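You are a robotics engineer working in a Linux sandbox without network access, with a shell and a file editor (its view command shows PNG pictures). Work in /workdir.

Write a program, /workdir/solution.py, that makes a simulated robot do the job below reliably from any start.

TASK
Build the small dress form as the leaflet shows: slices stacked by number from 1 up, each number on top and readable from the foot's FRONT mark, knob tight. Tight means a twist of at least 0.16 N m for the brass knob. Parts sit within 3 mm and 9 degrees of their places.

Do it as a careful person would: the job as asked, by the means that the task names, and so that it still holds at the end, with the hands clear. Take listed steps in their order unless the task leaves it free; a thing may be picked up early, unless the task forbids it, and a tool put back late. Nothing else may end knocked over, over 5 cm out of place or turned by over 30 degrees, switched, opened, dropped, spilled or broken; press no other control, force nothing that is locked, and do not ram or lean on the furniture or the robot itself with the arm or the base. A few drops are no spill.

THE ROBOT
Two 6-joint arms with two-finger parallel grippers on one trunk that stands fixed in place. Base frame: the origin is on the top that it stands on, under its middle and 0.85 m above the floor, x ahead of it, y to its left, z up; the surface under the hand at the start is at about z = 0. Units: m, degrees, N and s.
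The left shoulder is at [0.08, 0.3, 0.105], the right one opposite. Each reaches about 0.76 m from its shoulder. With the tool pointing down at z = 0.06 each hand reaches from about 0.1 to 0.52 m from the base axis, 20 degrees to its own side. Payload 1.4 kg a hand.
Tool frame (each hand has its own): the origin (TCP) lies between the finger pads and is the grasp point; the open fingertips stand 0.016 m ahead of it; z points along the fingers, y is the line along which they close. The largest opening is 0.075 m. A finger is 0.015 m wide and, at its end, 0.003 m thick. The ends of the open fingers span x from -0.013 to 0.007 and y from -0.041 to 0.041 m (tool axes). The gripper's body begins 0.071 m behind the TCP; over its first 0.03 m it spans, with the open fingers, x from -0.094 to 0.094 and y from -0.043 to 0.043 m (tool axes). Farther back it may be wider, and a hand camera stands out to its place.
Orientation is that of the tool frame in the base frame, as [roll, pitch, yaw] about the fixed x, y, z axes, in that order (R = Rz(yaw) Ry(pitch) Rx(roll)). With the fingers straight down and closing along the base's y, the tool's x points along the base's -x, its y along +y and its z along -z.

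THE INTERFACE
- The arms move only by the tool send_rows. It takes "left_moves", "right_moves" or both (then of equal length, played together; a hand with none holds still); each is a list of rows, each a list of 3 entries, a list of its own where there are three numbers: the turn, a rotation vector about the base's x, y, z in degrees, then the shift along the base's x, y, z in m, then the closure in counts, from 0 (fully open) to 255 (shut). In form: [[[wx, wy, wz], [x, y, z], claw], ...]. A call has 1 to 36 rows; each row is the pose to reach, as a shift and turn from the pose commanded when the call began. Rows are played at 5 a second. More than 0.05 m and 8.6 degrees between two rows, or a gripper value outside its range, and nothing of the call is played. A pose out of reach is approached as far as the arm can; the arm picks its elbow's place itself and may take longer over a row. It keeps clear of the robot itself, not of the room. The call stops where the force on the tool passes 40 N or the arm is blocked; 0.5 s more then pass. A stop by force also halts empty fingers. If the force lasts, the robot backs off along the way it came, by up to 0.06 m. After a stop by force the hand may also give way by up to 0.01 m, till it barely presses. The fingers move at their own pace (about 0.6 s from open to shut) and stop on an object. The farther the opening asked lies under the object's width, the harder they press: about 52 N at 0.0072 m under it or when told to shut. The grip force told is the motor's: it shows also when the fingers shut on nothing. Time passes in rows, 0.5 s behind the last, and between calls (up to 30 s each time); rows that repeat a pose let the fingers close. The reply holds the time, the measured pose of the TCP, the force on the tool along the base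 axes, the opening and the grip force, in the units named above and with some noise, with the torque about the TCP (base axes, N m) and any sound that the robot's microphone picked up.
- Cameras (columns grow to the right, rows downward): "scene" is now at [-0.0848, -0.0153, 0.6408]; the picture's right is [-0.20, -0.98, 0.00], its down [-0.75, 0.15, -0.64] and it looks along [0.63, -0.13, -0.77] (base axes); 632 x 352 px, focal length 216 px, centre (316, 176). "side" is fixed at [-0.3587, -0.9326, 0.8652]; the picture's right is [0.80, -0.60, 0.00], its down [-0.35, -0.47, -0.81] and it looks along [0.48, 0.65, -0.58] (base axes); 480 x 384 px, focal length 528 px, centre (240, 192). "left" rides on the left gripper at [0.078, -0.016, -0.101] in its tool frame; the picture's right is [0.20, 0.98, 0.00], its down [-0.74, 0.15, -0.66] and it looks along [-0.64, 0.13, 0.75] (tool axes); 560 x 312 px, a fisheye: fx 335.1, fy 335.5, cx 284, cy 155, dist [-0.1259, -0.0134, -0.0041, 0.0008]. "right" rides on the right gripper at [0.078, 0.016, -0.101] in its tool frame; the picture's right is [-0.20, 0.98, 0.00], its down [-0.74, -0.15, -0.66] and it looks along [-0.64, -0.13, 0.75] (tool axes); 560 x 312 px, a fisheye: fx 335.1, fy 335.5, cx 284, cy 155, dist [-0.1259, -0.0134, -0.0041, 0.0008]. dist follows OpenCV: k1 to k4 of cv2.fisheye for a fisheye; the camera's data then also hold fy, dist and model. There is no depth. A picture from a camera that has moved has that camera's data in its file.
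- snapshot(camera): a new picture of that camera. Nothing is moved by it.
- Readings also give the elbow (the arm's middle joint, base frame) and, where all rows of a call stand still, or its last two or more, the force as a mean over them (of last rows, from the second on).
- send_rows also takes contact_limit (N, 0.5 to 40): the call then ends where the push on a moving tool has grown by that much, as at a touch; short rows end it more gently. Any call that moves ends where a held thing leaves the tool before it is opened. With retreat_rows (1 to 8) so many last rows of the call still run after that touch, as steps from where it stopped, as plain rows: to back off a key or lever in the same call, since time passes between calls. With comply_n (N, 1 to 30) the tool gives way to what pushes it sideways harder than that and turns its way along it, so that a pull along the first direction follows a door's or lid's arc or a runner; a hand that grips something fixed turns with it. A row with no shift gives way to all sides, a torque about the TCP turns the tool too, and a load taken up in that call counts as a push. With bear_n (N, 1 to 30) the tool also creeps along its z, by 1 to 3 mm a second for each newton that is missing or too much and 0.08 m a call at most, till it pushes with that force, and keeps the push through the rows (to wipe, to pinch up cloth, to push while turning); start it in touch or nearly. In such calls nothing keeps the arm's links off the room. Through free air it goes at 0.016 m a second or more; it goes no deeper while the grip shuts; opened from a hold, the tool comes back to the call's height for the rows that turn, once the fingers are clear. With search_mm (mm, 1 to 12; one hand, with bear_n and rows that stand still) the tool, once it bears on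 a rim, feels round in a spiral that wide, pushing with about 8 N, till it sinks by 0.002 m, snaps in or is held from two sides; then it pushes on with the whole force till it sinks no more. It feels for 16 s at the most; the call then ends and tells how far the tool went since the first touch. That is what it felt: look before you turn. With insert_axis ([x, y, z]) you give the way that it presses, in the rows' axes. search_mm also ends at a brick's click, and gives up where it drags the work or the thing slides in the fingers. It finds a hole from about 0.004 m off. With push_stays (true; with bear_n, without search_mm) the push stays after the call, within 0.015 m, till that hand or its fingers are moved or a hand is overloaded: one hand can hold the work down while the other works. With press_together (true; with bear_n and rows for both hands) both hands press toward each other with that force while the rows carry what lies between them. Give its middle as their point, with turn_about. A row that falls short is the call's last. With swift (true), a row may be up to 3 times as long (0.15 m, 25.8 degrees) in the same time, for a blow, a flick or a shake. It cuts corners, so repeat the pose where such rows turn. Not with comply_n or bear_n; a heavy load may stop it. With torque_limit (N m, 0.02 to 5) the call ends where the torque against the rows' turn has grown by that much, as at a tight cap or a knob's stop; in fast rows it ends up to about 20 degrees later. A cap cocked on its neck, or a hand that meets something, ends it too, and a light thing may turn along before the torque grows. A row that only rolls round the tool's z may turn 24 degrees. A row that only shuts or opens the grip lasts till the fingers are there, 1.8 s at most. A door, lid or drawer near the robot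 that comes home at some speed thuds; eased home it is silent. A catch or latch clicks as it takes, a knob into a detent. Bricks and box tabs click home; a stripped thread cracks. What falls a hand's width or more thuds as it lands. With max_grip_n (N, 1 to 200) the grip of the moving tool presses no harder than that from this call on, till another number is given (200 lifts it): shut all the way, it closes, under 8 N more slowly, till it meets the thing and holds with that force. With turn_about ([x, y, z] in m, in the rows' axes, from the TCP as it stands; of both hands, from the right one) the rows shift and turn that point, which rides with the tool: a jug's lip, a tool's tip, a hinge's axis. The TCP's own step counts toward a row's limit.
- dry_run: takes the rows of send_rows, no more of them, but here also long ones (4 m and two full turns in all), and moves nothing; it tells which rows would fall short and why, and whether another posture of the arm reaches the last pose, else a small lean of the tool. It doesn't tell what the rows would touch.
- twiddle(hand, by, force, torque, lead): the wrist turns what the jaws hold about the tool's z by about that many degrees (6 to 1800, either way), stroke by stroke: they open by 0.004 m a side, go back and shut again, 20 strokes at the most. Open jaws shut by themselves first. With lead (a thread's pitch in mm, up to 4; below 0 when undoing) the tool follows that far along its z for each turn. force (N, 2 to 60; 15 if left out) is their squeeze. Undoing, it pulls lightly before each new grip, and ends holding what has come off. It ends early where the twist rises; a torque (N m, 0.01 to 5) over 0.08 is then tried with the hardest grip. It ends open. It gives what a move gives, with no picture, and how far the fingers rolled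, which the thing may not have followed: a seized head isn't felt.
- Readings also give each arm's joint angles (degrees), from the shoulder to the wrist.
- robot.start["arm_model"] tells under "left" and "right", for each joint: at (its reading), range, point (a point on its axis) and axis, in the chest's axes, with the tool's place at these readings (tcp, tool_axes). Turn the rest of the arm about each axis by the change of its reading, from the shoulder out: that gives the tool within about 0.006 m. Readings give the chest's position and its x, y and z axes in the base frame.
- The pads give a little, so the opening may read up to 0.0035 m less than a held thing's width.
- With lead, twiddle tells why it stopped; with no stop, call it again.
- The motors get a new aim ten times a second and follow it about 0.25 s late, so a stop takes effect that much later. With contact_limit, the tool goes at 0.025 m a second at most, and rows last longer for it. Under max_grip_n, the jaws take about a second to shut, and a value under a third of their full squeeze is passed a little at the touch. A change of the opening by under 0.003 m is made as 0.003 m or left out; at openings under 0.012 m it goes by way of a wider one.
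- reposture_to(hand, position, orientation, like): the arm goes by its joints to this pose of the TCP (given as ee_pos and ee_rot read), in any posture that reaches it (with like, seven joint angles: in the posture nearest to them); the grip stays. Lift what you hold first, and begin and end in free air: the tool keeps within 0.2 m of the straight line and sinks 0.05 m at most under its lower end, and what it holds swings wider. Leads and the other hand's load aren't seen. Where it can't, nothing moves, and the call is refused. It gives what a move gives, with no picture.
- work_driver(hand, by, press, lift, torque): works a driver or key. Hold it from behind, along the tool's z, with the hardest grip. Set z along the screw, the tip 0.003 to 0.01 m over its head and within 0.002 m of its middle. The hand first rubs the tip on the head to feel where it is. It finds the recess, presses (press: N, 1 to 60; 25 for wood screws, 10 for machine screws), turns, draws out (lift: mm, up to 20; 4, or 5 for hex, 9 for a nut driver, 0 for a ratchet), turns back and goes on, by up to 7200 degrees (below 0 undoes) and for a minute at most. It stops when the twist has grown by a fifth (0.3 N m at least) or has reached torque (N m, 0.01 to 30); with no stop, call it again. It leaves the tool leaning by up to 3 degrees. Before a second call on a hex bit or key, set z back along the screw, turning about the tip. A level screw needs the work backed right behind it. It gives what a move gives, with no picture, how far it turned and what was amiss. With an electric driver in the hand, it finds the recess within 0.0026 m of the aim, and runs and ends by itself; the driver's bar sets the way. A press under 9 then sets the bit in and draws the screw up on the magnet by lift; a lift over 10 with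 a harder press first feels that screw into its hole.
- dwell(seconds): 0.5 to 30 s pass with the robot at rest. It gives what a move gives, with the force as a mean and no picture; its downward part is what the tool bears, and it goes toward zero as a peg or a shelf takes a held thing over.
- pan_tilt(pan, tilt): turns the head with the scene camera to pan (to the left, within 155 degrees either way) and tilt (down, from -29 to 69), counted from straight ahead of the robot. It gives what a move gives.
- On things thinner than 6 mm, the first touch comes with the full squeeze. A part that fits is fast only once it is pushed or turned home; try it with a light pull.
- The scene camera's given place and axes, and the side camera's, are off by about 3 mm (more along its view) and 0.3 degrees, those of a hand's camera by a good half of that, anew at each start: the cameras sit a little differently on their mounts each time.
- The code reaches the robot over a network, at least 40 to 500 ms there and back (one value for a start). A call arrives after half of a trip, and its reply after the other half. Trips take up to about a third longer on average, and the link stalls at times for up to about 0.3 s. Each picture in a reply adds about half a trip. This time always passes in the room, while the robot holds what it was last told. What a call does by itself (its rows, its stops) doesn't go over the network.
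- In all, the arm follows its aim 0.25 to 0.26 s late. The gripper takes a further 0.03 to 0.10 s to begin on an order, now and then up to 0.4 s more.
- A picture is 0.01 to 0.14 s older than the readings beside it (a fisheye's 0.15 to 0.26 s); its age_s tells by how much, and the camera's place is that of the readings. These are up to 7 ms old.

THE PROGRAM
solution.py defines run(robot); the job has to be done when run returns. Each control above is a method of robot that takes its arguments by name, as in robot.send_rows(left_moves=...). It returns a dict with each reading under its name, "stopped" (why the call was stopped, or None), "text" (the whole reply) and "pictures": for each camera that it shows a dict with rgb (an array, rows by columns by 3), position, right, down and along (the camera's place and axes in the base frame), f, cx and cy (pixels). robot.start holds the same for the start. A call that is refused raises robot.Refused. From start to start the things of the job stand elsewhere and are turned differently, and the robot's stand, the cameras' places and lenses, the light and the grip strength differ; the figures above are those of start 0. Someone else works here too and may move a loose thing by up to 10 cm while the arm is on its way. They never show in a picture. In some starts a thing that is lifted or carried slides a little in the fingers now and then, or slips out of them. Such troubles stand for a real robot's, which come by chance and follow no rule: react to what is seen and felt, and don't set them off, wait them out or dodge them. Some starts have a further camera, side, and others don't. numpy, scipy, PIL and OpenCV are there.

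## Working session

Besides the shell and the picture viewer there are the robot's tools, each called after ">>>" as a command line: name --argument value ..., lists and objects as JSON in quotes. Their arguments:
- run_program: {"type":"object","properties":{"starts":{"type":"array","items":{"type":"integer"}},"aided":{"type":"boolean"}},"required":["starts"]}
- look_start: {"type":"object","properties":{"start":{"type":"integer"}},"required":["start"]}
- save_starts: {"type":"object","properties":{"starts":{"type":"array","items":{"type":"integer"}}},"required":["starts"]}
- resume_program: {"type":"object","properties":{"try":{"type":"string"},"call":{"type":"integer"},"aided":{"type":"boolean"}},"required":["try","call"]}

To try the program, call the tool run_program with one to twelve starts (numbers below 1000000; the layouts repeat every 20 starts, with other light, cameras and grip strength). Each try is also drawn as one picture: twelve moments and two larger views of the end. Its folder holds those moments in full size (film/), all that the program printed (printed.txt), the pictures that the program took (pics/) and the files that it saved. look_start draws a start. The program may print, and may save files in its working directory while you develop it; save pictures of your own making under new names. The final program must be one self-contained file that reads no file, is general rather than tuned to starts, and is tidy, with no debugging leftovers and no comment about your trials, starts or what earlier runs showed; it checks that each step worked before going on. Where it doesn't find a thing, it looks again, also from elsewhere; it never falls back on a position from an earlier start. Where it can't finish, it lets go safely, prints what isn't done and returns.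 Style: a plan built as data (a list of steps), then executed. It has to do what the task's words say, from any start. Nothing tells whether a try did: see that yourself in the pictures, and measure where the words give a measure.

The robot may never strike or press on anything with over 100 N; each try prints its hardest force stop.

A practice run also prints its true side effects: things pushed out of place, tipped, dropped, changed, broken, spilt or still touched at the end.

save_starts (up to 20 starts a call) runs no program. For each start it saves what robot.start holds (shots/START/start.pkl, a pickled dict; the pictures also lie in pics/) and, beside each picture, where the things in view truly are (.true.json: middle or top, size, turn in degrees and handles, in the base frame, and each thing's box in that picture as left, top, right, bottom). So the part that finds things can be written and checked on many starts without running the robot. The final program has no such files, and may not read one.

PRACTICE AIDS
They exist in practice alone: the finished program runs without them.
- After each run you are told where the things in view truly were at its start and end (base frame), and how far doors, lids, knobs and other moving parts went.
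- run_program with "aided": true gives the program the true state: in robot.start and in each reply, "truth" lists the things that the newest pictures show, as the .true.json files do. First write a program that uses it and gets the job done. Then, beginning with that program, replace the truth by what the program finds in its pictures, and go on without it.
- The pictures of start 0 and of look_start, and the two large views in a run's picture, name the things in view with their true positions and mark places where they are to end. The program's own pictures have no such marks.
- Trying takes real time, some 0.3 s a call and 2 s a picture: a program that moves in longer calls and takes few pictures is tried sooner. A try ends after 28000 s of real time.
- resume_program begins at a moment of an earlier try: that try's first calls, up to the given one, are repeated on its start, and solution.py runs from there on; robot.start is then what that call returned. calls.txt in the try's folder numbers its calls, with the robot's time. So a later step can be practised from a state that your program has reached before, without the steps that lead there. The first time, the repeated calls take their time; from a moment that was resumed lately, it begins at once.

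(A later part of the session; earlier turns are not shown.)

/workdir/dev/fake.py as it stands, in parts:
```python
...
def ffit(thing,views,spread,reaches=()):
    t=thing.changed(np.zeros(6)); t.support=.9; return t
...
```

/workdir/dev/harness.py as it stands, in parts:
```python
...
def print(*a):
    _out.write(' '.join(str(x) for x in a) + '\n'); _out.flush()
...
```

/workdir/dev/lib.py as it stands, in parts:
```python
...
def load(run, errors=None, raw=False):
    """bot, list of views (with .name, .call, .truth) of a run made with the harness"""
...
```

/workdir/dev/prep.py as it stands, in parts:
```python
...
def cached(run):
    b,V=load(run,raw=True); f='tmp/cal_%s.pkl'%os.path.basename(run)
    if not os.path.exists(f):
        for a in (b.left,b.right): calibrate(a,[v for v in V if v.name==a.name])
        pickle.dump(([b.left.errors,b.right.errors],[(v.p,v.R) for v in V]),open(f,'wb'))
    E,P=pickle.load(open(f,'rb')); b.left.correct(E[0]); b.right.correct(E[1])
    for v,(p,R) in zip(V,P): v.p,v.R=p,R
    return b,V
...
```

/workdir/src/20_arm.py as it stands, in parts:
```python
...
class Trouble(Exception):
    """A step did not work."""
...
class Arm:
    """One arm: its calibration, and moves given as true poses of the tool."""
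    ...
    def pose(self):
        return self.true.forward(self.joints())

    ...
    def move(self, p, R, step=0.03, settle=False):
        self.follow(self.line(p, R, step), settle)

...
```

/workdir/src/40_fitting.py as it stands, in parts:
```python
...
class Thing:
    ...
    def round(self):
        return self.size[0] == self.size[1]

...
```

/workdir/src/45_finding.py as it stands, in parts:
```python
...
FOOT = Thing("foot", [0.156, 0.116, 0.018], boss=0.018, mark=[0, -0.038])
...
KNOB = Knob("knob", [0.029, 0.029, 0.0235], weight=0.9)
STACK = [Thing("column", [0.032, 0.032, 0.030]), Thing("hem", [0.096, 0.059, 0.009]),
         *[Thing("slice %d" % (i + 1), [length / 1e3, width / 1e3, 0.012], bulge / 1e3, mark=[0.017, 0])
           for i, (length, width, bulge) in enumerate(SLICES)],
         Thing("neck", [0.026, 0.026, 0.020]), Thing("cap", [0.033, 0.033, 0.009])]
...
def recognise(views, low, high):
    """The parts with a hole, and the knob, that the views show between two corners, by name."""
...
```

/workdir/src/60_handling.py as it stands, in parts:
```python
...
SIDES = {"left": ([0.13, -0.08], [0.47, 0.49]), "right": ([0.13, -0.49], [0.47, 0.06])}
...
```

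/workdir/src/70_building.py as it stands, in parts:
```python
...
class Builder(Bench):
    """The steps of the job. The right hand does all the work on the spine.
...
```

```bash
cd /workdir; cat src/60_handling.py
```

```text
# ---------------------------------------------------------------- looking for things and moving them

SIDES = {"left": ([0.13, -0.08], [0.47, 0.49]), "right": ([0.13, -0.49], [0.47, 0.06])}
PATCHES = np.array([[x, y] for x in (0.2, 0.38) for y in (-0.38, -0.13, 0.13, 0.38)])
BLOCK = Thing("block", [0.05, 0.05, 0.05])      # in which the spine stands at first
LEANING_VIEWS = [(0.03, 30, (0, 45, 90)), (0.05, 55, (90, 45, 0)), (0.17, 55, (0, 45, 90)), (0.29, 55, (90, 45, 10))]
RISE = 0.05             # how far above its place a thing is carried to and from
SPARE_PLACES = np.array([[x, y, MAT] for x in (0.24, 0.31, 0.38) for y in (-0.36, -0.29, -0.22, 0.22, 0.29, 0.36)])


def grasp_of(thing, heading, lean, depth):
    """Tool poses in a thing's own axes, with the fingertips so deep under its top."""
    angle = np.radians(lean)
    tips = 0.016 * np.cos(angle) + 0.007 * np.abs(np.sin(angle))
    behind = 0.008 * np.sin(angle)
    return [0, thing.bulge, 0] + (tips - depth)[..., None] * UP - behind[..., None] * ahead(heading), tool(heading, lean)


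def rising(R):
    """The way up that keeps between the fingers' planes."""
    return unit(UP - R[..., 1] * R[..., 2:, 1])


class Bench(Space):
    """Knows where the things are, and moves the loose ones about."""

    def __init__(self, bot):
        super().__init__(bot)
        self.fixed, self.lost = {"foot", "block"}, {}

    def arm_for(self, p):
        return self.bot.left if p[1] > 0 else self.bot.right

    def look_over(self, arm, low, high, count):
        self.park(self.other(arm))
        arm.grip(OPEN)
        views = []
        for q in self.vantages(arm, level_grid(low, high, 0.03, 0.02).reshape(-1, 3), count):
            self.travel(arm, q)
            views.append(arm.look())
        return views

    def remember(self, views, low, high):
        """Note what views show between two corners."""
        found, held = recognise(views, low, high), [arm.held.name for arm in self.bot.arms if arm.held is not None]
        spine = None if "spine" in [*self.things, *held] else find_spine(views, low, high)
        if spine is not None:
            self.things.update(spine=spine, block=BLOCK.at(spine.p * [1, 1, 0] + BLOCK.size[2] * UP, np.eye(3)))
            self.unknown = []
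        for name, thing in found.items():
            taken = any(np.linalg.norm((thing.p - other.p) * [1, 1, 2]) < 0.015 for other in self.things.values() if other.name != name)
            if not taken and name not in held and (name not in self.things or name not in self.fixed and thing.support > 0.7):
                self.things[name] = thing
        note("found", {name: round(float(thing.support), 2) for name, thing in found.items()})

    def survey(self, side):
        """Calibrate an arm on its side of the bench, with the foot's underside as the common zero, and see what is there."""
        arm, (low, high) = getattr(self.bot, side), SIDES[side]
        views = self.look_over(arm, low, high, 16)
        leaning = [self.peer(arm, np.array([0.3, 0.0, z]), -arm.side * heading, [lean])
                   for z, lean, headings in LEANING_VIEWS for heading in headings]
        calibrate(arm, views + leaning)
        views += leaning[:3]
        foot = recognise(views, [0.15, -0.15], [0.42, 0.12]).get("foot")
        if foot is None:
            raise Trouble("the foot was not found")
        shift = self.things.get("foot", foot).p * [1, 1, 0] - foot.bottom()
        arm.correct(arm.errors + np.r_[np.zeros(12), shift * 1e3, 0, 0])
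        for view in views:
            view.p = view.p + shift
        self.things.setdefault("foot", foot.moved(shift, np.eye(3)))
        self.remember(views, low, high)
        note("survey", side, arm.errors, "shift", shift * 1e3, "foot", foot.p * 1e3, yaw_of(foot.R), foot.support)

    def search(self, name):
        """Look for a thing around its last place, then patch by patch."""
        if name in self.things:
            self.lost[name] = self.things.pop(name).p
        last = self.lost.get(name, PATCHES[4])[:2]
        for middle in [last, *sorted(PATCHES, key=lambda patch: np.linalg.norm(patch - last))]:
            low, high = np.maximum(middle - 0.13, [0.1, -0.49]), np.minimum(middle + 0.13, [0.49, 0.49])
            self.remember(self.look_over(self.arm_for(middle), low, high, 6), low, high)
            if name in self.things:
                return
        raise Trouble("the %s was not found" % name)

    def relook(self, arm, name, heading):
        """Look at a loose thing from just above it; if it has gone, find it again and give False."""
        thing = self.things[name]
        self.park(self.other(arm))
        arm.grip(OPEN)
        views = [self.peer(arm, thing.p, heading, [0, 20, -15])]
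        spread = [0.01, 0.01, 0.002, 0, 0, 0.2] if thing.tilt() < 4 else [0.004, 0.004, 0.002, 0.05, 0.05, 0.1]
        seen = max((fit(thing, views, spread, reaches) for reaches in ((12, 8, 5, 3, 2, 2), (5, 3, 2, 2))),
                   key=lambda guess: guess.support)
        note("relook", name, "%.2f" % seen.support, seen.p * 1e3, "%.1f" % yaw_of(seen.R), "by", (seen.p - thing.p) * 1e3, thing=seen)
        if seen.support < 0.6:
            self.search(name)
            return False
        self.things[name] = readable(seen, views)
        return self.things[name].R[:, 0] @ thing.R[:, 0] > 0

    def take(self, arm, name, grasp):
        """Pick a thing up with the tool at a pose given in the thing's axes."""
        thing = self.things[name]
        p, R = thing.p + thing.R @ grasp[0], thing.R @ grasp[1]
        arm.grip(thing.gape())
        self.reach(arm, p + RISE * rising(R), R)
        arm.way_out = p + RISE * rising(R), R
        arm.move(p, R, step=0.008, settle=True)
        note("at", name, (arm.pose()[0] - p) * 1e3)
        if arm.gap() > 0.004:
            raise Trouble("the fingers did not get around the %s" % name)
        self.grip(arm, name)
        self.back_off(arm)

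    def grip(self, arm, name):
        """Shut the fingers on a thing, which they centre and square up."""
        thing = self.things[name]
        if abs(arm.grip(0, rows=4) + 0.001 - thing.size[1]) > 0.004:
            raise Trouble("the fingers missed the %s" % name)
        held = arm.hold(thing)
        note("grip", name, arm.width(), held.p * 1e3)
        square = turn(np.cross(held.R[:, 2], unit(held.R[:, 2] * [1, 0, 1])))
        arm.held = held.moved(held.middle() * [1, 0, 1] - square @ held.middle(), square)
        arm.origin, arm.load = self.things.pop(name), thing.weight

    def back_off(self, arm):
        way_out, arm.way_out = arm.way_out, None
        arm.move(*way_out, step=0.012)

    def gauge(self, arm):
        """See how far a thing has slid up or down in the fingers."""
        thing = arm.carried()
        seen = locate(thing, arm.look(), [0.0003, 0.0003, 0.002, 0.003, 0.003, 0.003], [0], range(-9, 5))
        note("gauge", seen.name, "%.2f" % seen.support, (seen.p - thing.p) * 1e3, thing=seen)
        if seen.support > 0.62:
            arm.hold(thing.moved((seen.p - thing.p) * UP, np.eye(3)))

    def release(self, arm):
        """Open the fingers and give what they held, placed on the bench."""
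        thing = arm.carried()
        arm.held, arm.load = None, 0.0
        arm.follow([arm.joints()])
        arm.grip(thing.gape())
        return thing

    def put(self, arm, goal):
        """Set what a hand holds down so that it lies like goal."""
        self.reach(arm, *arm.holding(goal.p + RISE * UP, goal.R))
        arm.way_out = arm.holding(goal.p + RISE * UP, goal.R)
        arm.move(*arm.holding(goal.p + 0.005 * UP, goal.R), step=0.01, settle=True)
        levels = np.arange(-0.004, -goal.bottom()[2] - 0.009, -0.004)
        level = arm.lower(lambda level: arm.holding(goal.p + level * UP, goal.R), levels, 0.003)
        thing = self.release(arm)
        note("put", goal.name, (thing.p - goal.p) * 1e3)
        self.things[goal.name] = goal.at(np.r_[thing.p[:2], goal.p[2] + level * (level < -0.005)], goal.R)
        self.back_off(arm)

    def transfer(self, arm, thing, p, yaw):
        """The roomiest grasp by which an arm can set a thing upright at p, turned as near to yaw as may be.

        Gives its merit, the grasp and the thing as it would then lie. A tall thing that leans may also be
        taken with level fingers, which right it as they shut.
        """
        leaning = thing.tilt() > 8
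        headings, leans, righting = combinations(np.arange(0, 360, 15 if thing.round() else 180), [0, 15, 30, 42, -15, -28],
                                                 [0, 1] if leaning and thing.size[2] > 0.015 else [0])
        at, axes = grasp_of(thing, headings, leans, min(thing.size[2] - 0.002, 0.016))
        roll = turn(-(righting * (ahead(headings + 90) @ thing.R[2]))[:, None] * ahead(headings))
        middle = -thing.size[2] / 2 * UP
        picks, turns = middle + np.einsum("nij,nj->ni", roll, at - middle), roll @ axes
        how = dict(width=thing.gape(), but=[thing.name])

        def gaps(p, R, floor):
            heights = [(0, -1), (RISE / 2, -1), (RISE, -1), (0, floor - 0.008)]
            return np.min([self.room_at(arm, p + rise * rising(R), R, floor=z, **how)[1] for rise, z in heights], 0)

        picking = gaps(thing.p + picks @ thing.R.T, thing.R @ turns, 0.002 if leaning else thing.bottom()[2])
        merits = np.minimum(picking, 0.008) - 4e-5 * np.abs(leans) - 0.001 * righting
        best = np.argsort(-merits)[:24]
        options = []
        for miss in np.arange(0, 360, 15.0):
            R, off = yawed(yaw + miss), abs(wrap(miss, thing.period()))
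            putting = gaps(p + at[best] @ R.T, R @ axes[best], p[2] - thing.size[2])
            total = merits[best] + np.minimum(putting - 0.005, 0) - 0.006 * (off > 0) - 4e-5 * off
            i = best[np.argmax(total)]
            options.append((total.max(), (picks[i], turns[i]), thing.at(p, R)))
        return max(options, key=lambda option: option[0])

    def carry(self, name, p, yaw):
        """Move a thing to p with whichever arm suits, turning it toward yaw; from an awkward place, to a better one first."""
        thing, near = self.things[name], self.arm_for(self.things[name].p)
        spare = sorted(SPARE_PLACES[self.gaps(SPARE_PLACES, [name]) > thing.size[0] / 2 + 0.01] + thing.size[2] * UP,
                       key=lambda place: np.linalg.norm(place - thing.p))
        options = []
        for arm, place, cost in [(near, p, 0), (self.other(near), p, 0), *[(near, place, 0.008) for place in spare[:4]]]:
            self.park(self.other(arm))
            merit, grasp, goal = self.transfer(arm, thing, place, yaw)
            options.append((merit - cost, arm, grasp, goal))
            if merit > -0.012:
                break
        merit, arm, grasp, goal = max(options, key=lambda option: option[0])
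        if merit < -0.03:
            raise Trouble("no way to take hold of the %s" % name)
        heading = yaw_of(self.things[name].R @ grasp[1]) + 180
        note("carry", name, arm.name, "merit %.1f" % (merit * 1e3), "heading %.0f" % wrap(heading), "lean %.0f" % -np.degrees(np.arcsin((self.things[name].R @ grasp[1])[2, 0])), "roll %.0f" % np.degrees(np.arcsin((self.things[name].R @ grasp[1])[2, 1])), "to yaw %.0f" % yaw_of(goal.R))
        if self.relook(arm, name, heading):
            self.take(arm, name, grasp)
            self.put(arm, goal)
```

```bash
cd /workdir; cat src/70_building.py
```

```text
# ---------------------------------------------------------------- building the dress form

SOCKET = 0.028          # depth of the foot's socket
PLAY_ON_STUD = 0.0035   # of a part's hole
LEAN = 57.0             # of a hand that threads: its body then passes beside the spine
KNOB_GRASP = np.array(52.0), 0.017      # lean and depth
STROKE = 80.0           # degrees that the wrist can turn the knob in one go
TWIST = 0.26            # N m to which the knob is tightened
STAGES = np.array([[x, y, 0] for x in (0.15, 0.165, 0.41) for y in (0.03, 0.06, 0.0, 0.09, -0.04)])


class Builder(Bench):
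    """The steps of the job. The right hand does all the work on the spine.

    A part taken from above cannot pass down the tall spine. So each is first laid on the knob, which
    serves as a stand until its own turn comes, and is then taken again with a leaning hand.
    """

    def __init__(self, bot):
        super().__init__(bot)
        self.hand, self.stacked = bot.right, []
        self.offsets = [np.zeros(3)]        # from where the right hand holds parts to where the left camera sees them

    def heading(self):
        """The way along the foot in which the hand points when it works on the spine."""
        return 60 + wrap(yaw_of(self.things["foot"].R) - 60, 180)

    def draw_spine(self):
        """Take the spine out of its block."""
        arm = self.hand
        if "spine" not in self.things:
            self.search("spine")
        self.relook(arm, "foot", self.heading() - 45)
        spine = self.things["spine"]
        azimuth = arm.true.azimuth(spine.p)
        heading = azimuth + wrap(yaw_of(spine.R) - azimuth, 90)
        p, R = spine.bottom() + 0.102 * UP - 0.008 * ahead(heading), tool(heading, 62.0)
        self.reach(arm, p - 0.07 * ahead(heading), R)
        seen = locate(spine, arm.look(), [0.002, 0.002, 0, 0.003, 0.003, 0], ups=[0])
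        note("sight", "%.2f" % seen.support, (seen.p - spine.p) * 1e3, thing=seen)
        if seen.support < 0.5:
            self.lost["spine"] = self.things.pop("spine").p
            raise Trouble("the spine has gone from its place")
        self.things["spine"] = spine.at(seen.p, yawed(heading))
        arm.way_out, p = arm.pose(), p + seen.p - spine.p
        arm.move(p, R, step=0.012, settle=True)
        self.grip(arm, "spine")
        arm.held.bare, arm.way_out = spine.size[2], None
        arm.move(p + 0.03 * UP, R, step=0.005)
        arm.move(p + 0.075 * UP, R, step=0.01)

    def watch_end(self):
        """Let the left camera tell how the held spine stands over the socket; gives by how much that was news."""
        foot, spine = self.things["foot"], self.hand.carried()
        views = [self.peer(self.bot.left, foot.p + 0.02 * UP, heading, [20, 35, 5]) for heading in (-45, -125)]
        pairs = [(locate(foot, view, [0.003, 0.003, 0.003, 0, 0, 0.02]),
                  locate(spine, view, [0.004, 0.004, 0.003, 0.04, 0.04, 0.02], ups=range(-12, 4, 3))) for view in views]
        if max(hole.support for hole, _ in pairs) < 0.6:
            self.lost["foot"] = self.things.pop("foot").p
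            raise Trouble("the foot has gone from its place")
        end, top = (foot.p + triangulated(views, foot.p, [seen.bottom() + up * seen.R[:, 2] - hole.p for hole, seen in pairs])
                    for up in (0, 0.08))
        axes = turn(np.cross(spine.R[:, 2], unit(top - end))) @ spine.R
        self.hand.hold(spine.at(end + spine.size[2] * axes[:, 2], axes))
        note("watch", ["%.2f %.2f" % (a.support, b.support) for a, b in pairs], "end", (end - spine.bottom()) * 1e3, "turn", np.degrees(rotvec(axes @ spine.R.T)), thing=self.hand.carried())
        return np.linalg.norm(end - spine.bottom())

    def plant(self):
        """Tilt the spine so that a corner dips into the foot's socket, slide that to the socket's corner and right it."""
        arm = self.hand
        if "foot" not in self.things:
            self.search("foot")
        if arm.held is None:
            self.draw_spine()
        socket, axes = self.things["foot"].p, yawed(self.heading())

        def pose(bottom, tilt=0.0):
            R = axes @ turn(np.radians(tilt) * np.array([-1, 1, 0]))
            return arm.holding(socket + axes @ bottom / 1e3 + arm.held.size[2] * R[:, 2], R)

        def depth():
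            return socket[2] - arm.carried().bottom()[2]

        self.reach(arm, *pose([0, 0, 45]))
        for offset in np.array([[0, 0, 0], [0, 0, -1], [-2, -2, 0], [2, -2, 0], [-2, 2, 0], [2, 2, 0]]):
            for _ in range(3):
                arm.way_out = pose([0, 0, 45])
                arm.move(*pose([0, 0, 15]), step=0.01, settle=True)
                if self.watch_end() < 0.005:
                    break
            self.park(self.bot.left)
            end, push = arm.held.bottom(), axes @ [0.5, 0.5, -0.5]
            arm.move(*pose(offset + [-2.5, -2.5, 7], 8), step=0.01, settle=True)
            arm.bear(arm.line(*pose(offset + [-2.5, -2.5, -3], 8), 0.001))
            note("   dip", (arm.carried().bottom() - socket) @ axes * 1e3)
            arm.bear(arm.line(*pose(offset + [3, 3, -4], 8), 0.0005), push, end, linger=0)
            note("   slid", (arm.carried().bottom() - socket) @ axes * 1e3)
            arm.bear(arm.line(*pose(offset + [1, 1, -10]), 0.002), push, end)
            note("insert", offset, (arm.carried().bottom() - socket) @ axes * 1e3)
            if depth() > 0.005:
                arm.bear(arm.line(*pose(offset + [0, 0, -SOCKET * 1e3]), 0.001), -0.5 * UP, end)
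                note("   depth %.1f" % (depth() * 1e3))
                if depth() > 0.022:
                    break
            arm.bear(arm.line(*pose(offset + [0, 0, 15]), 0.002))
        else:
            raise Trouble("the spine did not go into the socket")
        self.release(arm)
        self.things["spine"] = SPINE.at(socket + (SPINE.size[2] - SOCKET) * UP, axes)
        self.fixed.add("spine")
        self.withdraw()

    def behind(self, p, R):
        """A pose of the open hand clear of the spine, behind one that is around it."""
        return p - 0.075 * unit(R[:, 2] * [1, 1, 0]) + 0.01 * UP, R

    def withdraw(self):
        self.hand.way_out = self.behind(*self.hand.pose())
        self.back_off(self.hand)

    def find_all(self):
        for part in STACK + [KNOB]:
            if part.name not in self.things:
                self.search(part.name)

    def stage(self, name):
        """The freest place and heading for taking a part off the knob, the present place if that will do."""
        place, swing = combinations(np.arange(len(STAGES)), [15, -10, 40])
        p = STAGES[place.astype(int)]
        heading = self.hand.true.azimuth(p) + swing
        self.park(self.bot.left)
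        hand = self.room_at(self.hand, p + 0.036 * UP, tool(heading, LEAN + 0 * swing), width=OPEN, but=["knob", name], floor=-1)[1]
        free = np.minimum(hand, self.gaps(p + 0.01 * UP, but=["knob", name]) - 0.05)
        best = np.argmax(np.minimum(free, 0.012) + 0.008 * (np.linalg.norm((p - self.things["knob"].p)[:, :2], axis=1) < 0.012))
        return p[best], heading[best]

    def lay_out(self, name):
        """Get a part onto the knob (the knob: onto the bench), turned so that the leaning hand can take it."""
        for _ in range(10):
            if not {name, "knob"} <= set(self.things):
                self.find_all()
            place, heading = self.stage(name)
            part, knob = self.things[name], self.things["knob"]
            yaw = heading + yaw_of(self.things["foot"].R) - self.heading()
            on_knob = part is knob or np.linalg.norm(part.bottom() - knob.p) < 0.012
            if np.linalg.norm(knob.bottom() - place) > 0.012 and (part is knob or not on_knob):
                self.carry("knob", place + knob.size[2] * UP, 0.0)
            elif not on_knob:
                arm = self.arm_for(part.p)
                if self.relook(arm, "knob", arm.true.azimuth(knob.p)):
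                    self.carry(name, self.things["knob"].p + part.size[2] * UP, yaw)
            elif part is not knob and abs(wrap(yaw_of(part.R) - yaw, part.period())) > 12:
                self.carry(name, knob.p + part.size[2] * UP, yaw)
            elif self.relook(self.hand, name, heading):
                part = self.things[name]
                part.R = part.R @ yawed(wrap(yaw_of(part.R) - yaw, part.period()) - yaw_of(part.R) + yaw)
                return
        raise Trouble("the %s could not be laid out" % name)

    def fetch(self, name):
        """Take a part with a leaning hand."""
        self.lay_out(name)
        part = self.things[name]
        grasp = KNOB_GRASP if name == "knob" else (np.array(LEAN), min(part.size[2] + 0.001, 0.015))
        self.take(self.hand, name, grasp_of(part, self.heading() - yaw_of(self.things["foot"].R), *grasp))

    def on_spine(self, level, swing=0.0, aside=(0, 0, 0)):
        """The hand's pose that has the held part's underside at a level above the spine's shoulder."""
        foot, top = self.things["foot"], self.things["spine"].p
        axis = unit(top - foot.p + SOCKET * UP)
        R = turn(np.cross(UP, axis)) @ yawed(swing) @ foot.R
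        return self.hand.holding(top + (level + self.hand.held.size[2]) * axis + foot.R @ aside, R)

    def watch_top(self):
        """Let both hands' cameras tell where the spine's top is under the held part; gives how far off it is."""
        spine, part = self.things["spine"], self.hand.carried()
        views = [self.hand.look(), self.peer(self.bot.left, spine.p + 0.012 * UP, -30, [55, 62])]
        self.hand.mask(views[1])
        seen = locate(part.moved(np.median(self.offsets, 0), np.eye(3)), views[1],
                      [0.001, 0.001, 0.002, 0.01, 0.01, 0.01], (-2, 0, 2), (-2, 0, 2))
        self.offsets.append(seen.p - part.p)
        tops = [locate(spine, view, [0.002, 0.002, 0.002, 0.01, 0.01, 0.03]) for view in views]
        for view in views:
            view.p[2] = spine.p[2]
        miss = triangulated(views, spine.p, np.array([tops[0].p - part.bottom(), tops[1].p - seen.bottom()]) * [1, 1, 0])
        spine.p = np.r_[(part.bottom() + miss)[:2], spine.p[2]]
        note("miss", miss * 1e3, "top", (spine.p - self.things["foot"].p)[:2] * 1e3, "%.2f %.2f %.2f" % (seen.support, tops[0].support, tops[1].support), (seen.p - part.p) * 1e3, thing=part)
        note("spine", thing=spine)
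        return np.linalg.norm(miss)

    def thread(self, name, level):
        """Take a part and bring it over the stud, down to a level."""
        arm, foot, spine = self.hand, self.things["foot"], self.things["spine"]
        self.fetch(name)
        spine.p = np.r_[foot.p[:2], spine.p[2]]
        over = self.on_spine(STUD + arm.held.size[1] / 2 + 0.006 - arm.held.size[2] / 2)
        self.reach(arm, *over)
        self.gauge(arm)
        arm.way_out = over
        for guess in (0, 0, 0.003, -0.003):
            for _ in range(3):
                arm.move(*self.on_spine(STUD + 0.007), step=0.01, settle=True)
                if self.watch_top() < 0.0022:
                    break
            spine.p = spine.p + guess * foot.R[:, 0]
            reached = arm.lower(self.on_spine, np.arange(0.006, level - 0.008, -0.006), 0.005)
            if level < reached < 0.006:
                for aside in (PLAY_ON_STUD, -PLAY_ON_STUD, 0):
                    arm.bear(arm.line(*self.on_spine(0.006, aside=[aside, aside, 0]), 0.001))
                reached = arm.lower(self.on_spine, [-0.005, level - 0.006], 0.005)
            for swing in (4.0, -4.0):
                if level < reached < 0.006:
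                    note("   swing", swing)
                    arm.bear(arm.line(*self.on_spine(level - 0.003, swing), 0.002))
                    reached = arm.lower(self.on_spine, [level - 0.006], 0.005)
            if reached < level:
                return
            arm.bear(arm.line(*self.on_spine(STUD + 0.007), 0.003))
        raise Trouble("the %s did not go onto the spine" % name)

    def seated(self, name):
        """A part as it lies when it is stacked."""
        part, foot = STACK[len(self.stacked)], self.things["foot"]
        return part.at(foot.p + sum(other.size[2] for other in self.stacked + [part]) * UP, foot.R)

    def sees_seated(self, part):
        """Whether a part that left the fingers has slid down the spine."""
        self.park(self.bot.left)
        view = self.peer(self.hand, part.p, self.heading() - 20, [45, 35, 57])
        seen = locate(part, view, [0.002, 0.002, 0.002, 0.01, 0.01, 0.03])
        note("seated?", part.name, "%.2f" % seen.support, (seen.p - part.p) * 1e3, thing=seen)
        return seen.support > 0.72

    def stack(self, name):
        """Thread a part onto the spine and slide it down onto the one before."""
        arm, spine, part = self.hand, self.things["spine"], self.seated(name)
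        seat = part.bottom()[2] - spine.p[2]
        if name in self.things or not self.sees_seated(part):
            self.thread(name, -0.005)
            levels = np.linspace(-0.012, seat - 0.01, int(-seat / 0.045) + 2)[1:]
            reached = arm.lower(self.on_spine, levels, 0.012)
            note("   seat %.1f" % ((reached - seat) * 1e3))
            if reached > seat + 0.005 or arm.width() < part.size[1] - 0.006:
                raise Trouble("the %s stuck on the spine" % name)
            self.release(arm)
            arm.way_out = self.behind(*arm.pose())
        self.things[name] = part
        self.stacked.append(part)
        self.fixed.add(name)
        spine.bare = min(-seat - part.size[2], 0.2)
        spine.parts = [part.moved(-spine.R.T @ np.r_[part.p[:2], spine.p[2]], spine.R.T) for part in self.stacked]
        if arm.way_out is not None:
            self.back_off(arm)

    def set_knob(self):
        """Set the knob on the stud."""
        self.thread("knob", 0.0105)
        self.release(self.hand)
        self.things["knob"] = KNOB.at(self.stacked[-1].p + (KNOB.size[2] + 0.004) * UP, np.eye(3))
        self.fixed.add("knob")
        self.withdraw()

    def at_knob(self, swing=0.0):
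        """The hand's pose around the knob on the stud."""
        knob = self.things["knob"]
        p, R = grasp_of(knob, np.array(self.heading() + swing), *KNOB_GRASP)
        return knob.p + p, R

    def arc(self, first, last, step):
        """Joint aims that swing the hand about the knob."""
        swings = np.linspace(first, last, int(abs(last - first) / step) + 2)[1:]
        return [self.hand.true.solve(*self.at_knob(swing)) for swing in swings]

    def close_in(self):
        """Bring the open hand around the knob."""
        arm = self.hand
        self.park(self.bot.left)
        arm.grip(KNOB.gape())
        self.reach(arm, *self.behind(*self.at_knob()))
        arm.way_out = arm.pose()
        arm.move(*self.at_knob(), step=0.012, settle=True)

    def pinch(self):
        if abs(self.hand.grip(0, rows=4) - KNOB.size[1]) > 0.004:
            raise Trouble("the fingers missed the knob")

    def let_go(self):
        self.hand.follow([self.hand.joints()])
        self.hand.grip(KNOB.gape())

    def swing(self):
        return wrap(yaw_of(self.hand.pose()[1] @ self.at_knob()[1].T))

    def stroke(self):
        """Turn the knob as far as the wrist goes; True once it is tight."""
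        arm = self.hand
        while self.swing() > 6 - STROKE:
            try:
                arm.follow(self.arc(self.swing(), -STROKE, 4.0), torque_limit=0.1)
            except Trouble:
                note("   resists at %.1f" % self.swing())
                for _ in range(4):
                    twist = -arm.wring(-TWIST - 0.12)
                    note("   wring %.2f at %.1f" % (twist, self.swing()), self.bot.reading["right_moment"])
                    if twist > TWIST:
                        return True
        return False

    def screw(self):
        """Turn the knob on, stroke by stroke, until it is tight."""
        self.close_in()
        for _ in range(48):
            self.pinch()
            tight = self.stroke()
            self.let_go()
            if tight:
                return self.withdraw()
            self.hand.follow(self.arc(self.swing(), 0.0, 8.0), settle=True)
        raise Trouble("the knob did not get tight")

    def sight(self, parts):
        """Where the left camera sees a pile of parts, from two sides."""
        pile = Pile(parts)
        views = [self.peer(self.bot.left, pile.p - 0.01 * UP, heading, [55, 45, 62]) for heading in (-90, -10)]
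        seen = [locate(pile, view, [0.002, 0.002, 0.002, 0.01, 0.01, 0.03]) for view in views]
        for view in views:
            view.p[2] = pile.p[2]
        note("pile", parts[-1].name, ["%.2f" % s.support for s in seen], [(s.p - pile.p) * 1e3 for s in seen])
        return pile.p + triangulated(views, pile.p, [(guess.p - pile.p) * [1, 1, 0] for guess in seen])

    def straighten(self):
        """Stand the form upright within the socket's play."""
        arm, knob = self.hand, self.things["knob"]
        self.park(arm)
        low = self.sight(self.stacked[:2])
        for _ in range(4):
            lean = (self.sight(self.stacked[-3:]) - low) * [1.25, 1.25, 0]
            note("lean", lean * 1e3)
            if np.linalg.norm(lean) < 0.0015:
                return
            self.close_in()
            self.pinch()
            knob.p = knob.p - lean
            arm.move(*self.at_knob(), step=0.002, settle=True)
            self.let_go()
            self.withdraw()
            self.park(arm)
        raise Trouble("the form leans")

    def recover(self):
        """Get both hands out of where they are, lay down the part they hold, and park them."""
        for arm in self.bot.arms:
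            if arm.held is not None and arm.width() < arm.held.size[1] - 0.006:
                self.lost[arm.held.name] = arm.pose()[0]
                arm.held, arm.load = None, 0.0
            if arm.held is None:
                arm.grip(arm.width() + 0.016)
            if arm.way_out is not None:
                self.back_off(arm)
        for arm in sorted(self.bot.arms, key=lambda arm: arm.held is not None):
            if arm.held is not None and arm.held.name != "spine":
                self.put(arm, arm.origin)
            if arm.held is None:
                self.park(arm)


PLAN = [("survey", "right"), ("survey", "left"), ("plant",), ("find_all",), *[("stack", part.name) for part in STACK],
        ("set_knob",), ("screw",), ("straighten",), ("recover",)]
```

```bash
cd /workdir; cat dev/harness.py dev/e17.py dev/e20.py dev/fake.py dev/lib.py dev/prep.py
```

```text
# ---- development harness (not part of the final program)
import pickle, time, traceback, os
np.set_printoptions(precision=2, suppress=True, linewidth=220)
_out = open('out.txt', 'w'); LOG = []; TRUTH = {}; COUNT = [0]
_print = print
def print(*a):
    _out.write(' '.join(str(x) for x in a) + '\n'); _out.flush()
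_call = Bot.call
def _logged(self, control, **kw):
    r = _call(self, control, **kw); COUNT[0] += 1
    if 'truth' in r: TRUTH['now'] = r['truth']
    if r.get('stopped'): print('   !! stop', COUNT[0], r['stopped'])
    for k in r:
        if k not in TRUTH['keys'] and k not in ('taken', 'truth') and 'joints allow' not in k and 'mean force' not in k: print('   !! note', COUNT[0], k, ':', str(r[k])[:200])
    LOG.append(('call', COUNT[0], control, {k: v for k, v in r.items() if k not in ('pictures', 'text')}))
    if control == 'snapshot' and kw['camera'] in ('scene', 'side'):
        LOG.append(('fixed', COUNT[0], kw['camera'], {k: v for k, v in r['pictures'][kw['camera']].items() if k != 'rgb'}))
    return r
Bot.call = _logged
_look = Arm.look
def _looked(self, *a, **k):
    v = _look(self, *a, **k)
    LOG.append(('view', COUNT[0], self.name, dict(links=v.joints, width=self.width(), errors=self.errors.copy())))
    return v
Arm.look = _looked
def state(arm, tag=''):
    r = arm.bot.reading; p, R = arm.pose(); pa, Ra = arm.true.forward(arm.aim)
    print(tag, '#%d' % COUNT[0], 't', r['time'], arm.name, 'at', p * 1e3, 'err', (p - pa) * 1e3, np.degrees(rotvec(R @ Ra.T)), 'F', r[arm.name + '_force'], r[arm.name + '_moment'], 'w', r[arm.name + '_gripper_width'], r[arm.name + '_grasp_force'])
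def truth(i, tag='', quiet=False):
    t = TRUTH['now'][i]
    if not quiet: print('   truth', tag, t['name'], t['centre'], t['yaw'], t['tilt'])
    return np.array(t['centre']), t['yaw']
class _P(pickle.Pickler):
    def persistent_id(self, o):
        if isinstance(o, type) and globals().get(o.__name__) is o and o.__module__ == __name__: return o.__name__
class _U(pickle.Unpickler):
    def persistent_load(self, n): return globals()[n]
_follow = Arm.follow
def _followed(self, aims, settle=False, **k):
    _follow(self, aims, settle, **k)
    if settle: LOG.append(('settle', COUNT[0], self.name, dict(aim=self.aim, command=self.command, motors=self.motors(), joints=self.joints(), load=self.load)))
Arm.follow = _followed
def checkpoint(bot, extra=None):
    robot, bot.robot = bot.robot, None
    with open('state%04d.pkl' % COUNT[0], 'wb') as f: _P(f).dump((bot, extra, COUNT[0], LOG[0]))
    bot.robot = robot
    print('== checkpoint', COUNT[0])
def restore(robot, run, call):
    bot, extra, COUNT[0], LOG[0] = _U(open('/workdir/runs/%s/state%04d.pkl' % (run, call), 'rb')).load()
    TRUTH['keys'] = set(LOG[0][1])
    bot.robot = robot
    return bot, extra
def guarded(f):
    def run(robot):
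        TRUTH['now'] = robot.start.get('truth'); TRUTH['keys'] = set(robot.start)
        LOG.append(('start', {k: v for k, v in robot.start.items()}))
        try: f(robot)
        except Exception: print(traceback.format_exc())
        finally: pickle.dump(LOG, open('log.pkl', 'wb'))
    return run
CAL = {13: ([0,-0.22,0.31,3.5,-0.72,-4.53,-0.96,1.18,0.02,0.12,-0.21,0.01,17.8,-1.46,-6.51,0.1,-1.09], [0.01,0.5,-0.36,0.38,0.87,-0.13,-1.05,-0.33,-1.19,-0.04,-0.19,0.01,2.06,2.73,-2.28,0.1,-1.1]),
       10: ([0.01,0.37,-0.65,-1.56,1.43,0.68,1.78,-1.34,-3.52,0.11,-0.22,0.04,-7.27,-3.44,-2.74,0.1,-1.1], [0.01,0.36,-0.17,0.19,2.02,0.81,0.35,2.07,-4.16,0.04,-0.19,-0.07,1.99,5.3,-2.24,0.1,-1.1])}
def calibrated(robot):
    b = Bot(robot); n = 13 if robot.start['truth'][0]['yaw'] == -84 else 10
    for a, e in zip((b.left, b.right), CAL[n]): a.correct(np.array(e, float))
    return b
NAMES = ['foot', 'spine', 'column', 'hem'] + ['slice %d' % i for i in range(1, 13)]
def note(*a, thing=None, held=None):
    print('#%d' % COUNT[0], *a)
    t = thing if thing is not None else held
    if t is not None: LOG.append(('fit', COUNT[0], a[0], dict(name=t.name, p=t.p, R=t.R, held=held is not None, bare=getattr(t, 'bare', 0), parts=[(x.name, x.p, x.R) for x in getattr(t, 'parts', ())])))
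def steps(b, B, first):
    for i, step in list(enumerate(PLAN))[first:]:
        for attempt in range(3):
            print('STEP', i, step, b.reading['time'])
            try:
                getattr(B, step[0])(*step[1:]); break
            except Trouble as trouble:
                print('TROUBLE #%d' % COUNT[0], trouble); b.call('snapshot', camera='scene'); checkpoint(b, (B, i)); B.recover()
        else:
            return print('GAVE UP')
        checkpoint(b, (B, i + 1))
    print('DONE', b.reading['time'])
@guarded
def run(robot):
    if RESUME:
        b, (B, i) = restore(robot, *RESUME)
    else:
        b = Bot(robot); B = Builder(b); i = 0
    steps(b, B, i)
@guarded
def run(robot):
    b, (B, _) = restore(robot, '021_start13', 149); arm = B.hand; spine, foot = B.things['spine'], B.things['foot']
    h = arm.held.size[2]; under = arm.held.bottom()
    def pose(level, swing=0): return arm.holding(spine.p + (level + h) * UP, yawed(swing) @ foot.R)
    def now(): return arm.held.moved(*arm.pose())
    def rep(tag, s):
        k = now(); r = b.reading; lag = wrap(yaw_of(k.R) - yaw_of(foot.R) - s)
        note(tag, s, (k.bottom() - spine.p) * 1e3, 'tilt %.1f lag %.1f' % (k.tilt(), lag), r['right_force'], r['right_moment'], r['right_gripper_width'], r.get('heard', '')); return lag
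    B.park(b.left)
    sw = np.arange(20, -140, -10.); note('gaps', dict(zip(sw.tolist(), np.round(B.room_at(arm, *map(np.array, zip(*[pose(.005, s) for s in sw])), but=['spine'])[1] * 1e3).tolist())))
    for stroke in range(26):
        level = .005; lag = 0; arm.load = 0
        for s0 in np.arange(0, -80, -20.):
            aims = [arm.true.solve(*pose(level, s)) for s in s0 - np.arange(1, 6) * 4]
            arm.bear(aims + aims[-1:] * 5, 0 * UP, under); lag = rep('turn %d' % stroke, s0 - 20)
            if lag > 3: break
        arm.look(); b.call('snapshot', camera='scene'); truth(0); truth(1)
        if lag > 3: break
        arm.follow([arm.joints()]); arm.grip(.045)
        arm.follow([arm.true.solve(*pose(level, s)) for s in np.arange(-80, 1, 8.)], settle=True); arm.grip(0, rows=4)
        if stroke % 4 == 3: checkpoint(b, (B, 0))
    checkpoint(b, (B, 0))
    for s in (2, 4, 6):
        arm.bear([arm.true.solve(*pose(level, s0 - 20 - s))] * 10, 0 * UP, under); rep('more', s0 - 20 - s); b.call('snapshot', camera='scene'); truth(0); truth(1)
# kinematic dry run of the plan on surveyed layouts
import prep, lib, time, traceback
from prep import *
def things_of(run):
    f='tmp/things_%s.pkl'%run
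    b,V=cached('runs/'+run)
    if not os.path.exists(f):
        F=recognise([v for v in V if v.name=='left'],*SIDES['left']); F.update(recognise([v for v in V if v.name=='right'],*SIDES['right']))
        pickle.dump({k:(t.p,t.R) for k,t in F.items()},open(f,'wb'))
    D=pickle.load(open(f,'rb')); T={t.name:t.at(*D[t.name]) for t in [FOOT,KNOB]+STACK if t.name in D}
    tr=V[-1].truth[1]; T['spine']=SPINE.at(np.r_[tr['centre'][:2],.261],yawed(tr['yaw'])); T['block']=Thing('block',[.05]*3).at(np.r_[tr['centre'][:2],.05],np.eye(3))
    if 'column' not in T:
        R=turn(np.radians([0,26,0]))@yawed(25.); T['column']=STACK[0].at(V[-1].truth[2]['centre']+.015*R[:,2],R)
    return b,T
ROWS=[0]; LOW=[1]
def send(self,commands,**k): self.command=commands[-1]; ROWS[0]+=len(commands)+4; return True
def grip(self,width,rows=3,**k):
    ROWS[0]+=7; self._w=width if width else self._want-.001; return self._w
def ffit(thing,views,spread,reaches=()):
    t=thing.changed(np.zeros(6)); t.support=.9; return t
_g=Bench.grip
def bgrip(self,arm,name): arm._want=self.things[name].size[1]; _g(self,arm,name)
def flower(s,pose,levels,lag):
    l=0 if levels[0]==-.004 else levels[-1]+.002; s.move(*pose(l)); return l
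def patch():
    Arm.send=send; Arm.grip=grip; Arm.joints=lambda s:s.aim; Arm.width=lambda s:getattr(s,'_w',.075); Arm.look=lambda s:copy.copy(s.eye); Bench.grip=bgrip
    lib.fit=ffit; lib.locate=lambda t,v,s:ffit(t,v,s); Arm.lower=flower; Arm.look=lambda s:(lambda v:(setattr(v,'p',s.camera(s.aim,s.errors)[0]),v)[1])(copy.copy(s.eye)); lib.readable=lambda t,v:t
    lib.note=lambda *a,**k: print('   ',*a) if a[0] in SHOW else None
SHOW=('carry','stuck')
if __name__=='__main__':
    L=[(run,)+things_of(run) for run in sys.argv[1:]]; patch()
    for run,b,T in L:
        B=Builder(b); B.things=T; B.unknown=[]; t=time.time(); ROWS[0]=0; print(run)
        try:
            for step in PLAN[2:]: getattr(B,step[0])(*step[1:])
        except Exception: print(step,traceback.format_exc())
        print('  cpu',time.time()-t,'sim',ROWS[0]/5)
# loads the program's sources for offline work
import pickle, glob, sys, json, os
import numpy as np
np.set_printoptions(precision=2, suppress=True, linewidth=220)
for _f in sorted(glob.glob('/workdir/src/*.py')):
    exec(compile(open(_f).read(), _f, 'exec'), globals())
class FakeRobot:
    def __init__(s, start): s.start = start
def fakebot(n):
    return Bot(FakeRobot(pickle.load(open('/workdir/shots/%d/start.pkl' % n, 'rb'))))
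def plot(x, y, xl, yl, size=(560, 260), hl=(), title='', colour=(0, 0, 200), im=None):
    if im is None: im = np.full((size[1], size[0], 3), 255, np.uint8)
    u = lambda a: ((np.asarray(a, float) - xl[0]) / (xl[1] - xl[0]) * size[0]).astype(int)
    v = lambda a: ((yl[1] - np.asarray(a, float)) / (yl[1] - yl[0]) * size[1]).astype(int)
    for z in hl: cv2.line(im, (0, int(v(z))), (size[0], int(v(z))), (255, 0, 0), 1)
    for a, b in zip(u(x), v(y)): cv2.circle(im, (int(a), int(b)), 1, colour, -1)
    cv2.putText(im, title, (4, 14), 0, .45, (0, 0, 0)); cv2.rectangle(im, (0, 0), (size[0] - 1, size[1] - 1), (0, 0, 0))
    return im
def save(im, name='tmp/m0.png'): cv2.imwrite(name, np.ascontiguousarray(im[..., ::-1]))
def grid(ims, cols):
    ims = list(ims); h = max(i.shape[0] for i in ims); w = max(i.shape[1] for i in ims)
    ims = [np.pad(i if i.ndim == 3 else np.dstack([i] * 3), ((0, h - i.shape[0]), (0, w - i.shape[1]), (0, 0))) for i in ims]
    ims += [ims[0] * 0] * (-len(ims) % cols)
    return np.vstack([np.hstack(ims[i:i + cols]) for i in range(0, len(ims), cols)])
from PIL import Image
def load(run, errors=None, raw=False):
    """bot, list of views (with .name, .call, .truth) of a run made with the harness"""
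    L = pickle.load(open(run + '/log.pkl', 'rb')); b = Bot(FakeRobot(L[0][1]))
    fs = sorted([f for f in glob.glob(run + '/pics/*.png') if not os.path.basename(f).startswith('000') and 'scene' not in f], key=lambda f: int(os.path.basename(f).split('_')[0]))
    fs = [f for f in fs if 'side' not in f]; fs = fs[len(fs) - sum(e[0] == 'view' for e in L):]
    V = []; tr = L[0][1].get('truth')
    for e in L[1:]:
        if e[0] == 'call': tr = e[3].get('truth', tr)
        if e[0] == 'view':
            f = fs[len(V)]; assert e[2] in f
            a = getattr(b, e[2]); a.correct((e[3]['errors'] if len(e[3]['errors']) > 12 and not raw else ERROR_MEAN) if errors is None else errors[e[2]])
            v = View(dict(L[0][1]['pictures'][e[2]], rgb=np.array(Image.open(f).convert('RGB'))))
            a.placed(v, e[3]['links'], e[3]['width']); v.name, v.call, v.truth, v.width, v.file = e[2], e[1], tr, e[3]['width'], f
            V.append(v)
    return b, V
def draw(v, things=(), scale=2, mask=True):
    im = cv2.resize(v.rgb, None, fx=scale, fy=scale, interpolation=cv2.INTER_CUBIC)
    if mask:
        cs = cv2.findContours(cv2.resize(v.free, None, fx=scale, fy=scale, interpolation=0), cv2.RETR_LIST, 1)[0]; cv2.drawContours(im, cs, -1, (255, 255, 0), 1)
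    for t in things:
        P, _, s = t.outline(v.p); s = s & v.sees(P)
        for u in (v.project(P[s]) + .5) * scale - .5: cv2.circle(im, tuple((u * 8).round().astype(int).tolist()), 8, (0, 255, 0), -1, cv2.LINE_AA, 3)
    return im[::-1, ::-1] if v.dist is not None else im
def note(*a,**k): print(*a)
class _U(pickle.Unpickler):
    def persistent_load(self, n): return globals()[n]
def state(run, call):
    bot, extra, _, _ = _U(open('/workdir/runs/%s/state%04d.pkl' % (run, call), 'rb')).load()
    return bot, extra[0]
PARTS={t.name:t for t in STACK+[KNOB,FOOT,SPINE]}
def fits(run):
    out=[]
    for e in pickle.load(open(run+'/log.pkl','rb')):
        if e[0]=='fit':
            d=e[3]; t=PARTS[d['name']].at(d['p'],d['R']); t.call,t.tag,t.held=e[1],e[2],d['held']
            if d['name']=='spine': t.bare=d['bare']; t.parts=[PARTS[n].at(p,R) for n,p,R in d['parts']]
            out.append(t)
    return out
def crop(v,things,point,half=(90,70),scale=3,text=''):
    im=np.ascontiguousarray(draw(v,things,scale,False)); u=(np.array(v.rgb.shape[1::-1])-1-v.project(point[None])[0])*scale
    im=cv2.getRectSubPix(im,(half[0]*2*scale,half[1]*2*scale),tuple(u.tolist())); cv2.putText(im,text,(4,14),0,.5,(255,0,0)); return im
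# calibrated views of the survey runs, cached
from lib import *
def cached(run):
    b,V=load(run,raw=True); f='tmp/cal_%s.pkl'%os.path.basename(run)
    if not os.path.exists(f):
        for a in (b.left,b.right): calibrate(a,[v for v in V if v.name==a.name])
        pickle.dump(([b.left.errors,b.right.errors],[(v.p,v.R) for v in V]),open(f,'wb'))
    E,P=pickle.load(open(f,'rb')); b.left.correct(E[0]); b.right.correct(E[1])
    for v,(p,R) in zip(V,P): v.p,v.R=p,R
    return b,V
def ortho(V,lo,hi,z,res=.001):
    X,Y=np.meshgrid(np.arange(hi[0],lo[0],-res),np.arange(hi[1],lo[1],-res),indexing='ij'); P=np.dstack([X,Y,X*0+z])
    S=[];W=[]
    for v in V:
        S.append(v.sample(v.project(P))); d=v.p-P; W.append(v.sees(P)*unit(d)[...,2]**8/(d**2).sum(2))
    S=np.array(S);W=np.array(W); return ((S*W[...,None]).sum(0)/(W.sum(0)[...,None]+1e-9)).astype(np.uint8)
if __name__=='__main__':
    ims=[]
    for n in (13,10,16,7):
        b,V=cached('runs/008_start%d'%n); ims.append(ortho(V,(.12,-.52),(.5,.5),.021,.0012))
    save(grid(ims,1))
```

```bash
cd /workdir; python - <<'E'
import re
s=open('dev/fake.py').read()
s=s.replace("lib.locate=lambda t,v,s:ffit(t,v,s)","lib.locate=lambda t,v,s,*a,**k:ffit(t,v,s)")
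s=s.replace("def flower(s,pose,levels,lag):\n    l=0 if levels[0]==-.004 else levels[-1]+.002; s.move(*pose(l)); return l",
"""def flower(s,pose,levels,lag):
    l=0 if levels[0]==-.004 else levels[-1]+(.01 if lag>.01 else .002); s.move(*pose(l)); return l
_pinch=Builder.pinch; N=[0]
def pinch(s): s.hand._want=.029; _pinch(s); N[0]+=1
_follow=Arm.follow
def follow(s,aims,settle=False,**k):
    if k and N[0]>=30: N[0]=0; _follow(s,aims[:5]); raise Trouble('x')
    _follow(s,aims,settle)
_sight=Builder.sight; K=[0]
def sight(s,parts):
    K[0]+=1; return _sight(s,parts)+(np.array([.003,.003,0]) if K[0]%3==2 else 0)""")
s=s.replace("Bench.grip=bgrip\n","Bench.grip=bgrip; Builder.pinch=pinch; Arm.follow=follow; Builder.sight=sight\n    _w=Arm.wring; Arm.wring=lambda s,t:(_w(s,t),-.3)[1]\n")
s=s.replace("SHOW=('carry','stuck')","SHOW=('stuck','lean') if os.environ.get('Q') else ('carry','stuck','lean')")
open('dev/fake.py','w').write(s)
E
(Q=1 timeout 560 python dev/fake.py 017_start{103,104,107,109} > tmp/f1.txt 2>&1 & Q=1 timeout 560 python dev/fake.py 017_start{111,116,118} > tmp/f2.txt 2>&1; wait); cat tmp/f1.txt tmp/f2.txt
```

```text
017_start103
    lean [3.75 3.75 0.  ]
    lean [0. 0. 0.]
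  cpu 52.814515590667725 sim 2566.4
017_start104
    lean [3.75 3.75 0.  ]
    lean [0. 0. 0.]
  cpu 59.905197620391846 sim 2528.4
017_start107
    lean [3.75 3.75 0.  ]
    lean [0. 0. 0.]
  cpu 58.04020810127258 sim 2551.8
017_start109
    lean [3.75 3.75 0.  ]
    lean [0. 0. 0.]
  cpu 54.835877895355225 sim 2578.0
017_start111
    lean [3.75 3.75 0.  ]
    lean [0. 0. 0.]
  cpu 56.02929377555847 sim 2553.0
017_start116
    lean [3.75 3.75 0.  ]
    lean [0. 0. 0.]
  cpu 56.0799024105072 sim 2669.8
017_start118
    lean [3.75 3.75 0.  ]
    lean [0. 0. 0.]
  cpu 56.43588447570801 sim 2575.4
```

```bash
cd /workdir; cat > dev/r1.py <<'E'
from prep import *
import time
for run in sys.argv[1:]:
    b,V=cached('runs/'+run); t=time.time()
    F=recognise([v for v in V if v.name=='right'],*SIDES['right'])
    G=recognise([v for v in V if v.name=='left'],*SIDES['left'])
    for k,x in G.items():
        if k not in F or x.support>.7: F[k]=x
    old=pickle.load(open('tmp/things_%s.pkl'%run,'rb')) if os.path.exists('tmp/things_%s.pkl'%run) else {}
    print(run,len(F),'missing',[p.name for p in STACK+[KNOB,FOOT] if p.name not in F],'min sup %.2f'%min(x.support for x in F.values()),'moved',{k:np.round((F[k].p-old[k][0])*1e3,1).tolist() for k in F if k in old and np.linalg.norm(F[k].p-old[k][0])>.002},'%.0fs'%(time.time()-t))
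E
(python dev/r1.py 017_start{103,104,107,109} > tmp/f1.txt 2>&1 & python dev/r1.py 017_start{111,116,118} > tmp/f2.txt 2>&1; wait); cat tmp/f1.txt tmp/f2.txt; ls runs | tail -20; tail -5 runs/024_start102/out.txt; ls runs/024_start102 | tail
```

```text
017_start103 19 missing [] min sup 0.76 moved {'foot': [7.9, -3.6, -3.4]} 8s
017_start104 19 missing [] min sup 0.83 moved {'foot': [0.8, -0.8, -2.8]} 8s
017_start107 18 missing ['column'] min sup 0.78 moved {} 8s
017_start109 19 missing [] min sup 0.83 moved {'foot': [5.0, 1.4, -2.9]} 8s
017_start111 19 missing [] min sup 0.73 moved {'foot': [-0.2, -1.7, -1.7]} 8s
017_start116 19 missing [] min sup 0.78 moved {'foot': [3.8, -1.7, -4.1]} 7s
017_start118 19 missing [] min sup 0.83 moved {'foot': [1.2, 0.8, -4.6]} 8s
017_start109
017_start111
017_start116
017_start118
018_start103
018_start118
018_start13
019_start13
020_start13
021_start13
022_start13
023_start13
024_start102
024_start103
024_start104
024_start107
024_start109
024_start116
024_start118
024_start13
#1252 miss [-0.26 -0.94  0.  ] top [ 2.32 -0.63] ['0.83 0.55', '0.70 0.68'] [array([-0.02,  2.72, -0.12]), array([1.76, 1.87, 0.13])]
#1252 spine
#1253    lower 6.0 behind 1.9 [-1.9  -0.69]
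== checkpoint 1253
DONE 3345.5
state0810.pkl
state0856.pkl
state0907.pkl
state0960.pkl
state1010.pkl
state1060.pkl
state1113.pkl
state1191.pkl
state1233.pkl
state1253.pkl
```

```bash
cd /workdir; ls runs/023_start13 | head -30; cat runs/023_start13/printed.txt | tail -5; tail -12 runs/023_start13/out.txt; tail -4 runs/023_start13/calls.txt
```

```text
calls.txt
film
film.png
log.pkl
out.txt
pics
printed.txt
solution.py
state0194.pkl
state0238.pkl
state0282.pkl
state0326.pkl
state0370.pkl
state0414.pkl
state0436.pkl
    reply = self.bot.call("send_rows", **{self.name + "_moves": moves}, **options)
  File "solution.py", line 1364, in _logged
    r = _call(self, control, **kw); COUNT[0] += 1
  File "solution.py", line 375, in call
    reply = getattr(self.robot, control)(**arguments)
           ~~~~~~~~~~~~^^
Refused: row 11 steps farther than a row can; nothing moved

433 1038.7 s send_rows
434 1043.2 s send_rows
435 1047.8 s send_rows
436 1049.5 s send_rows
```

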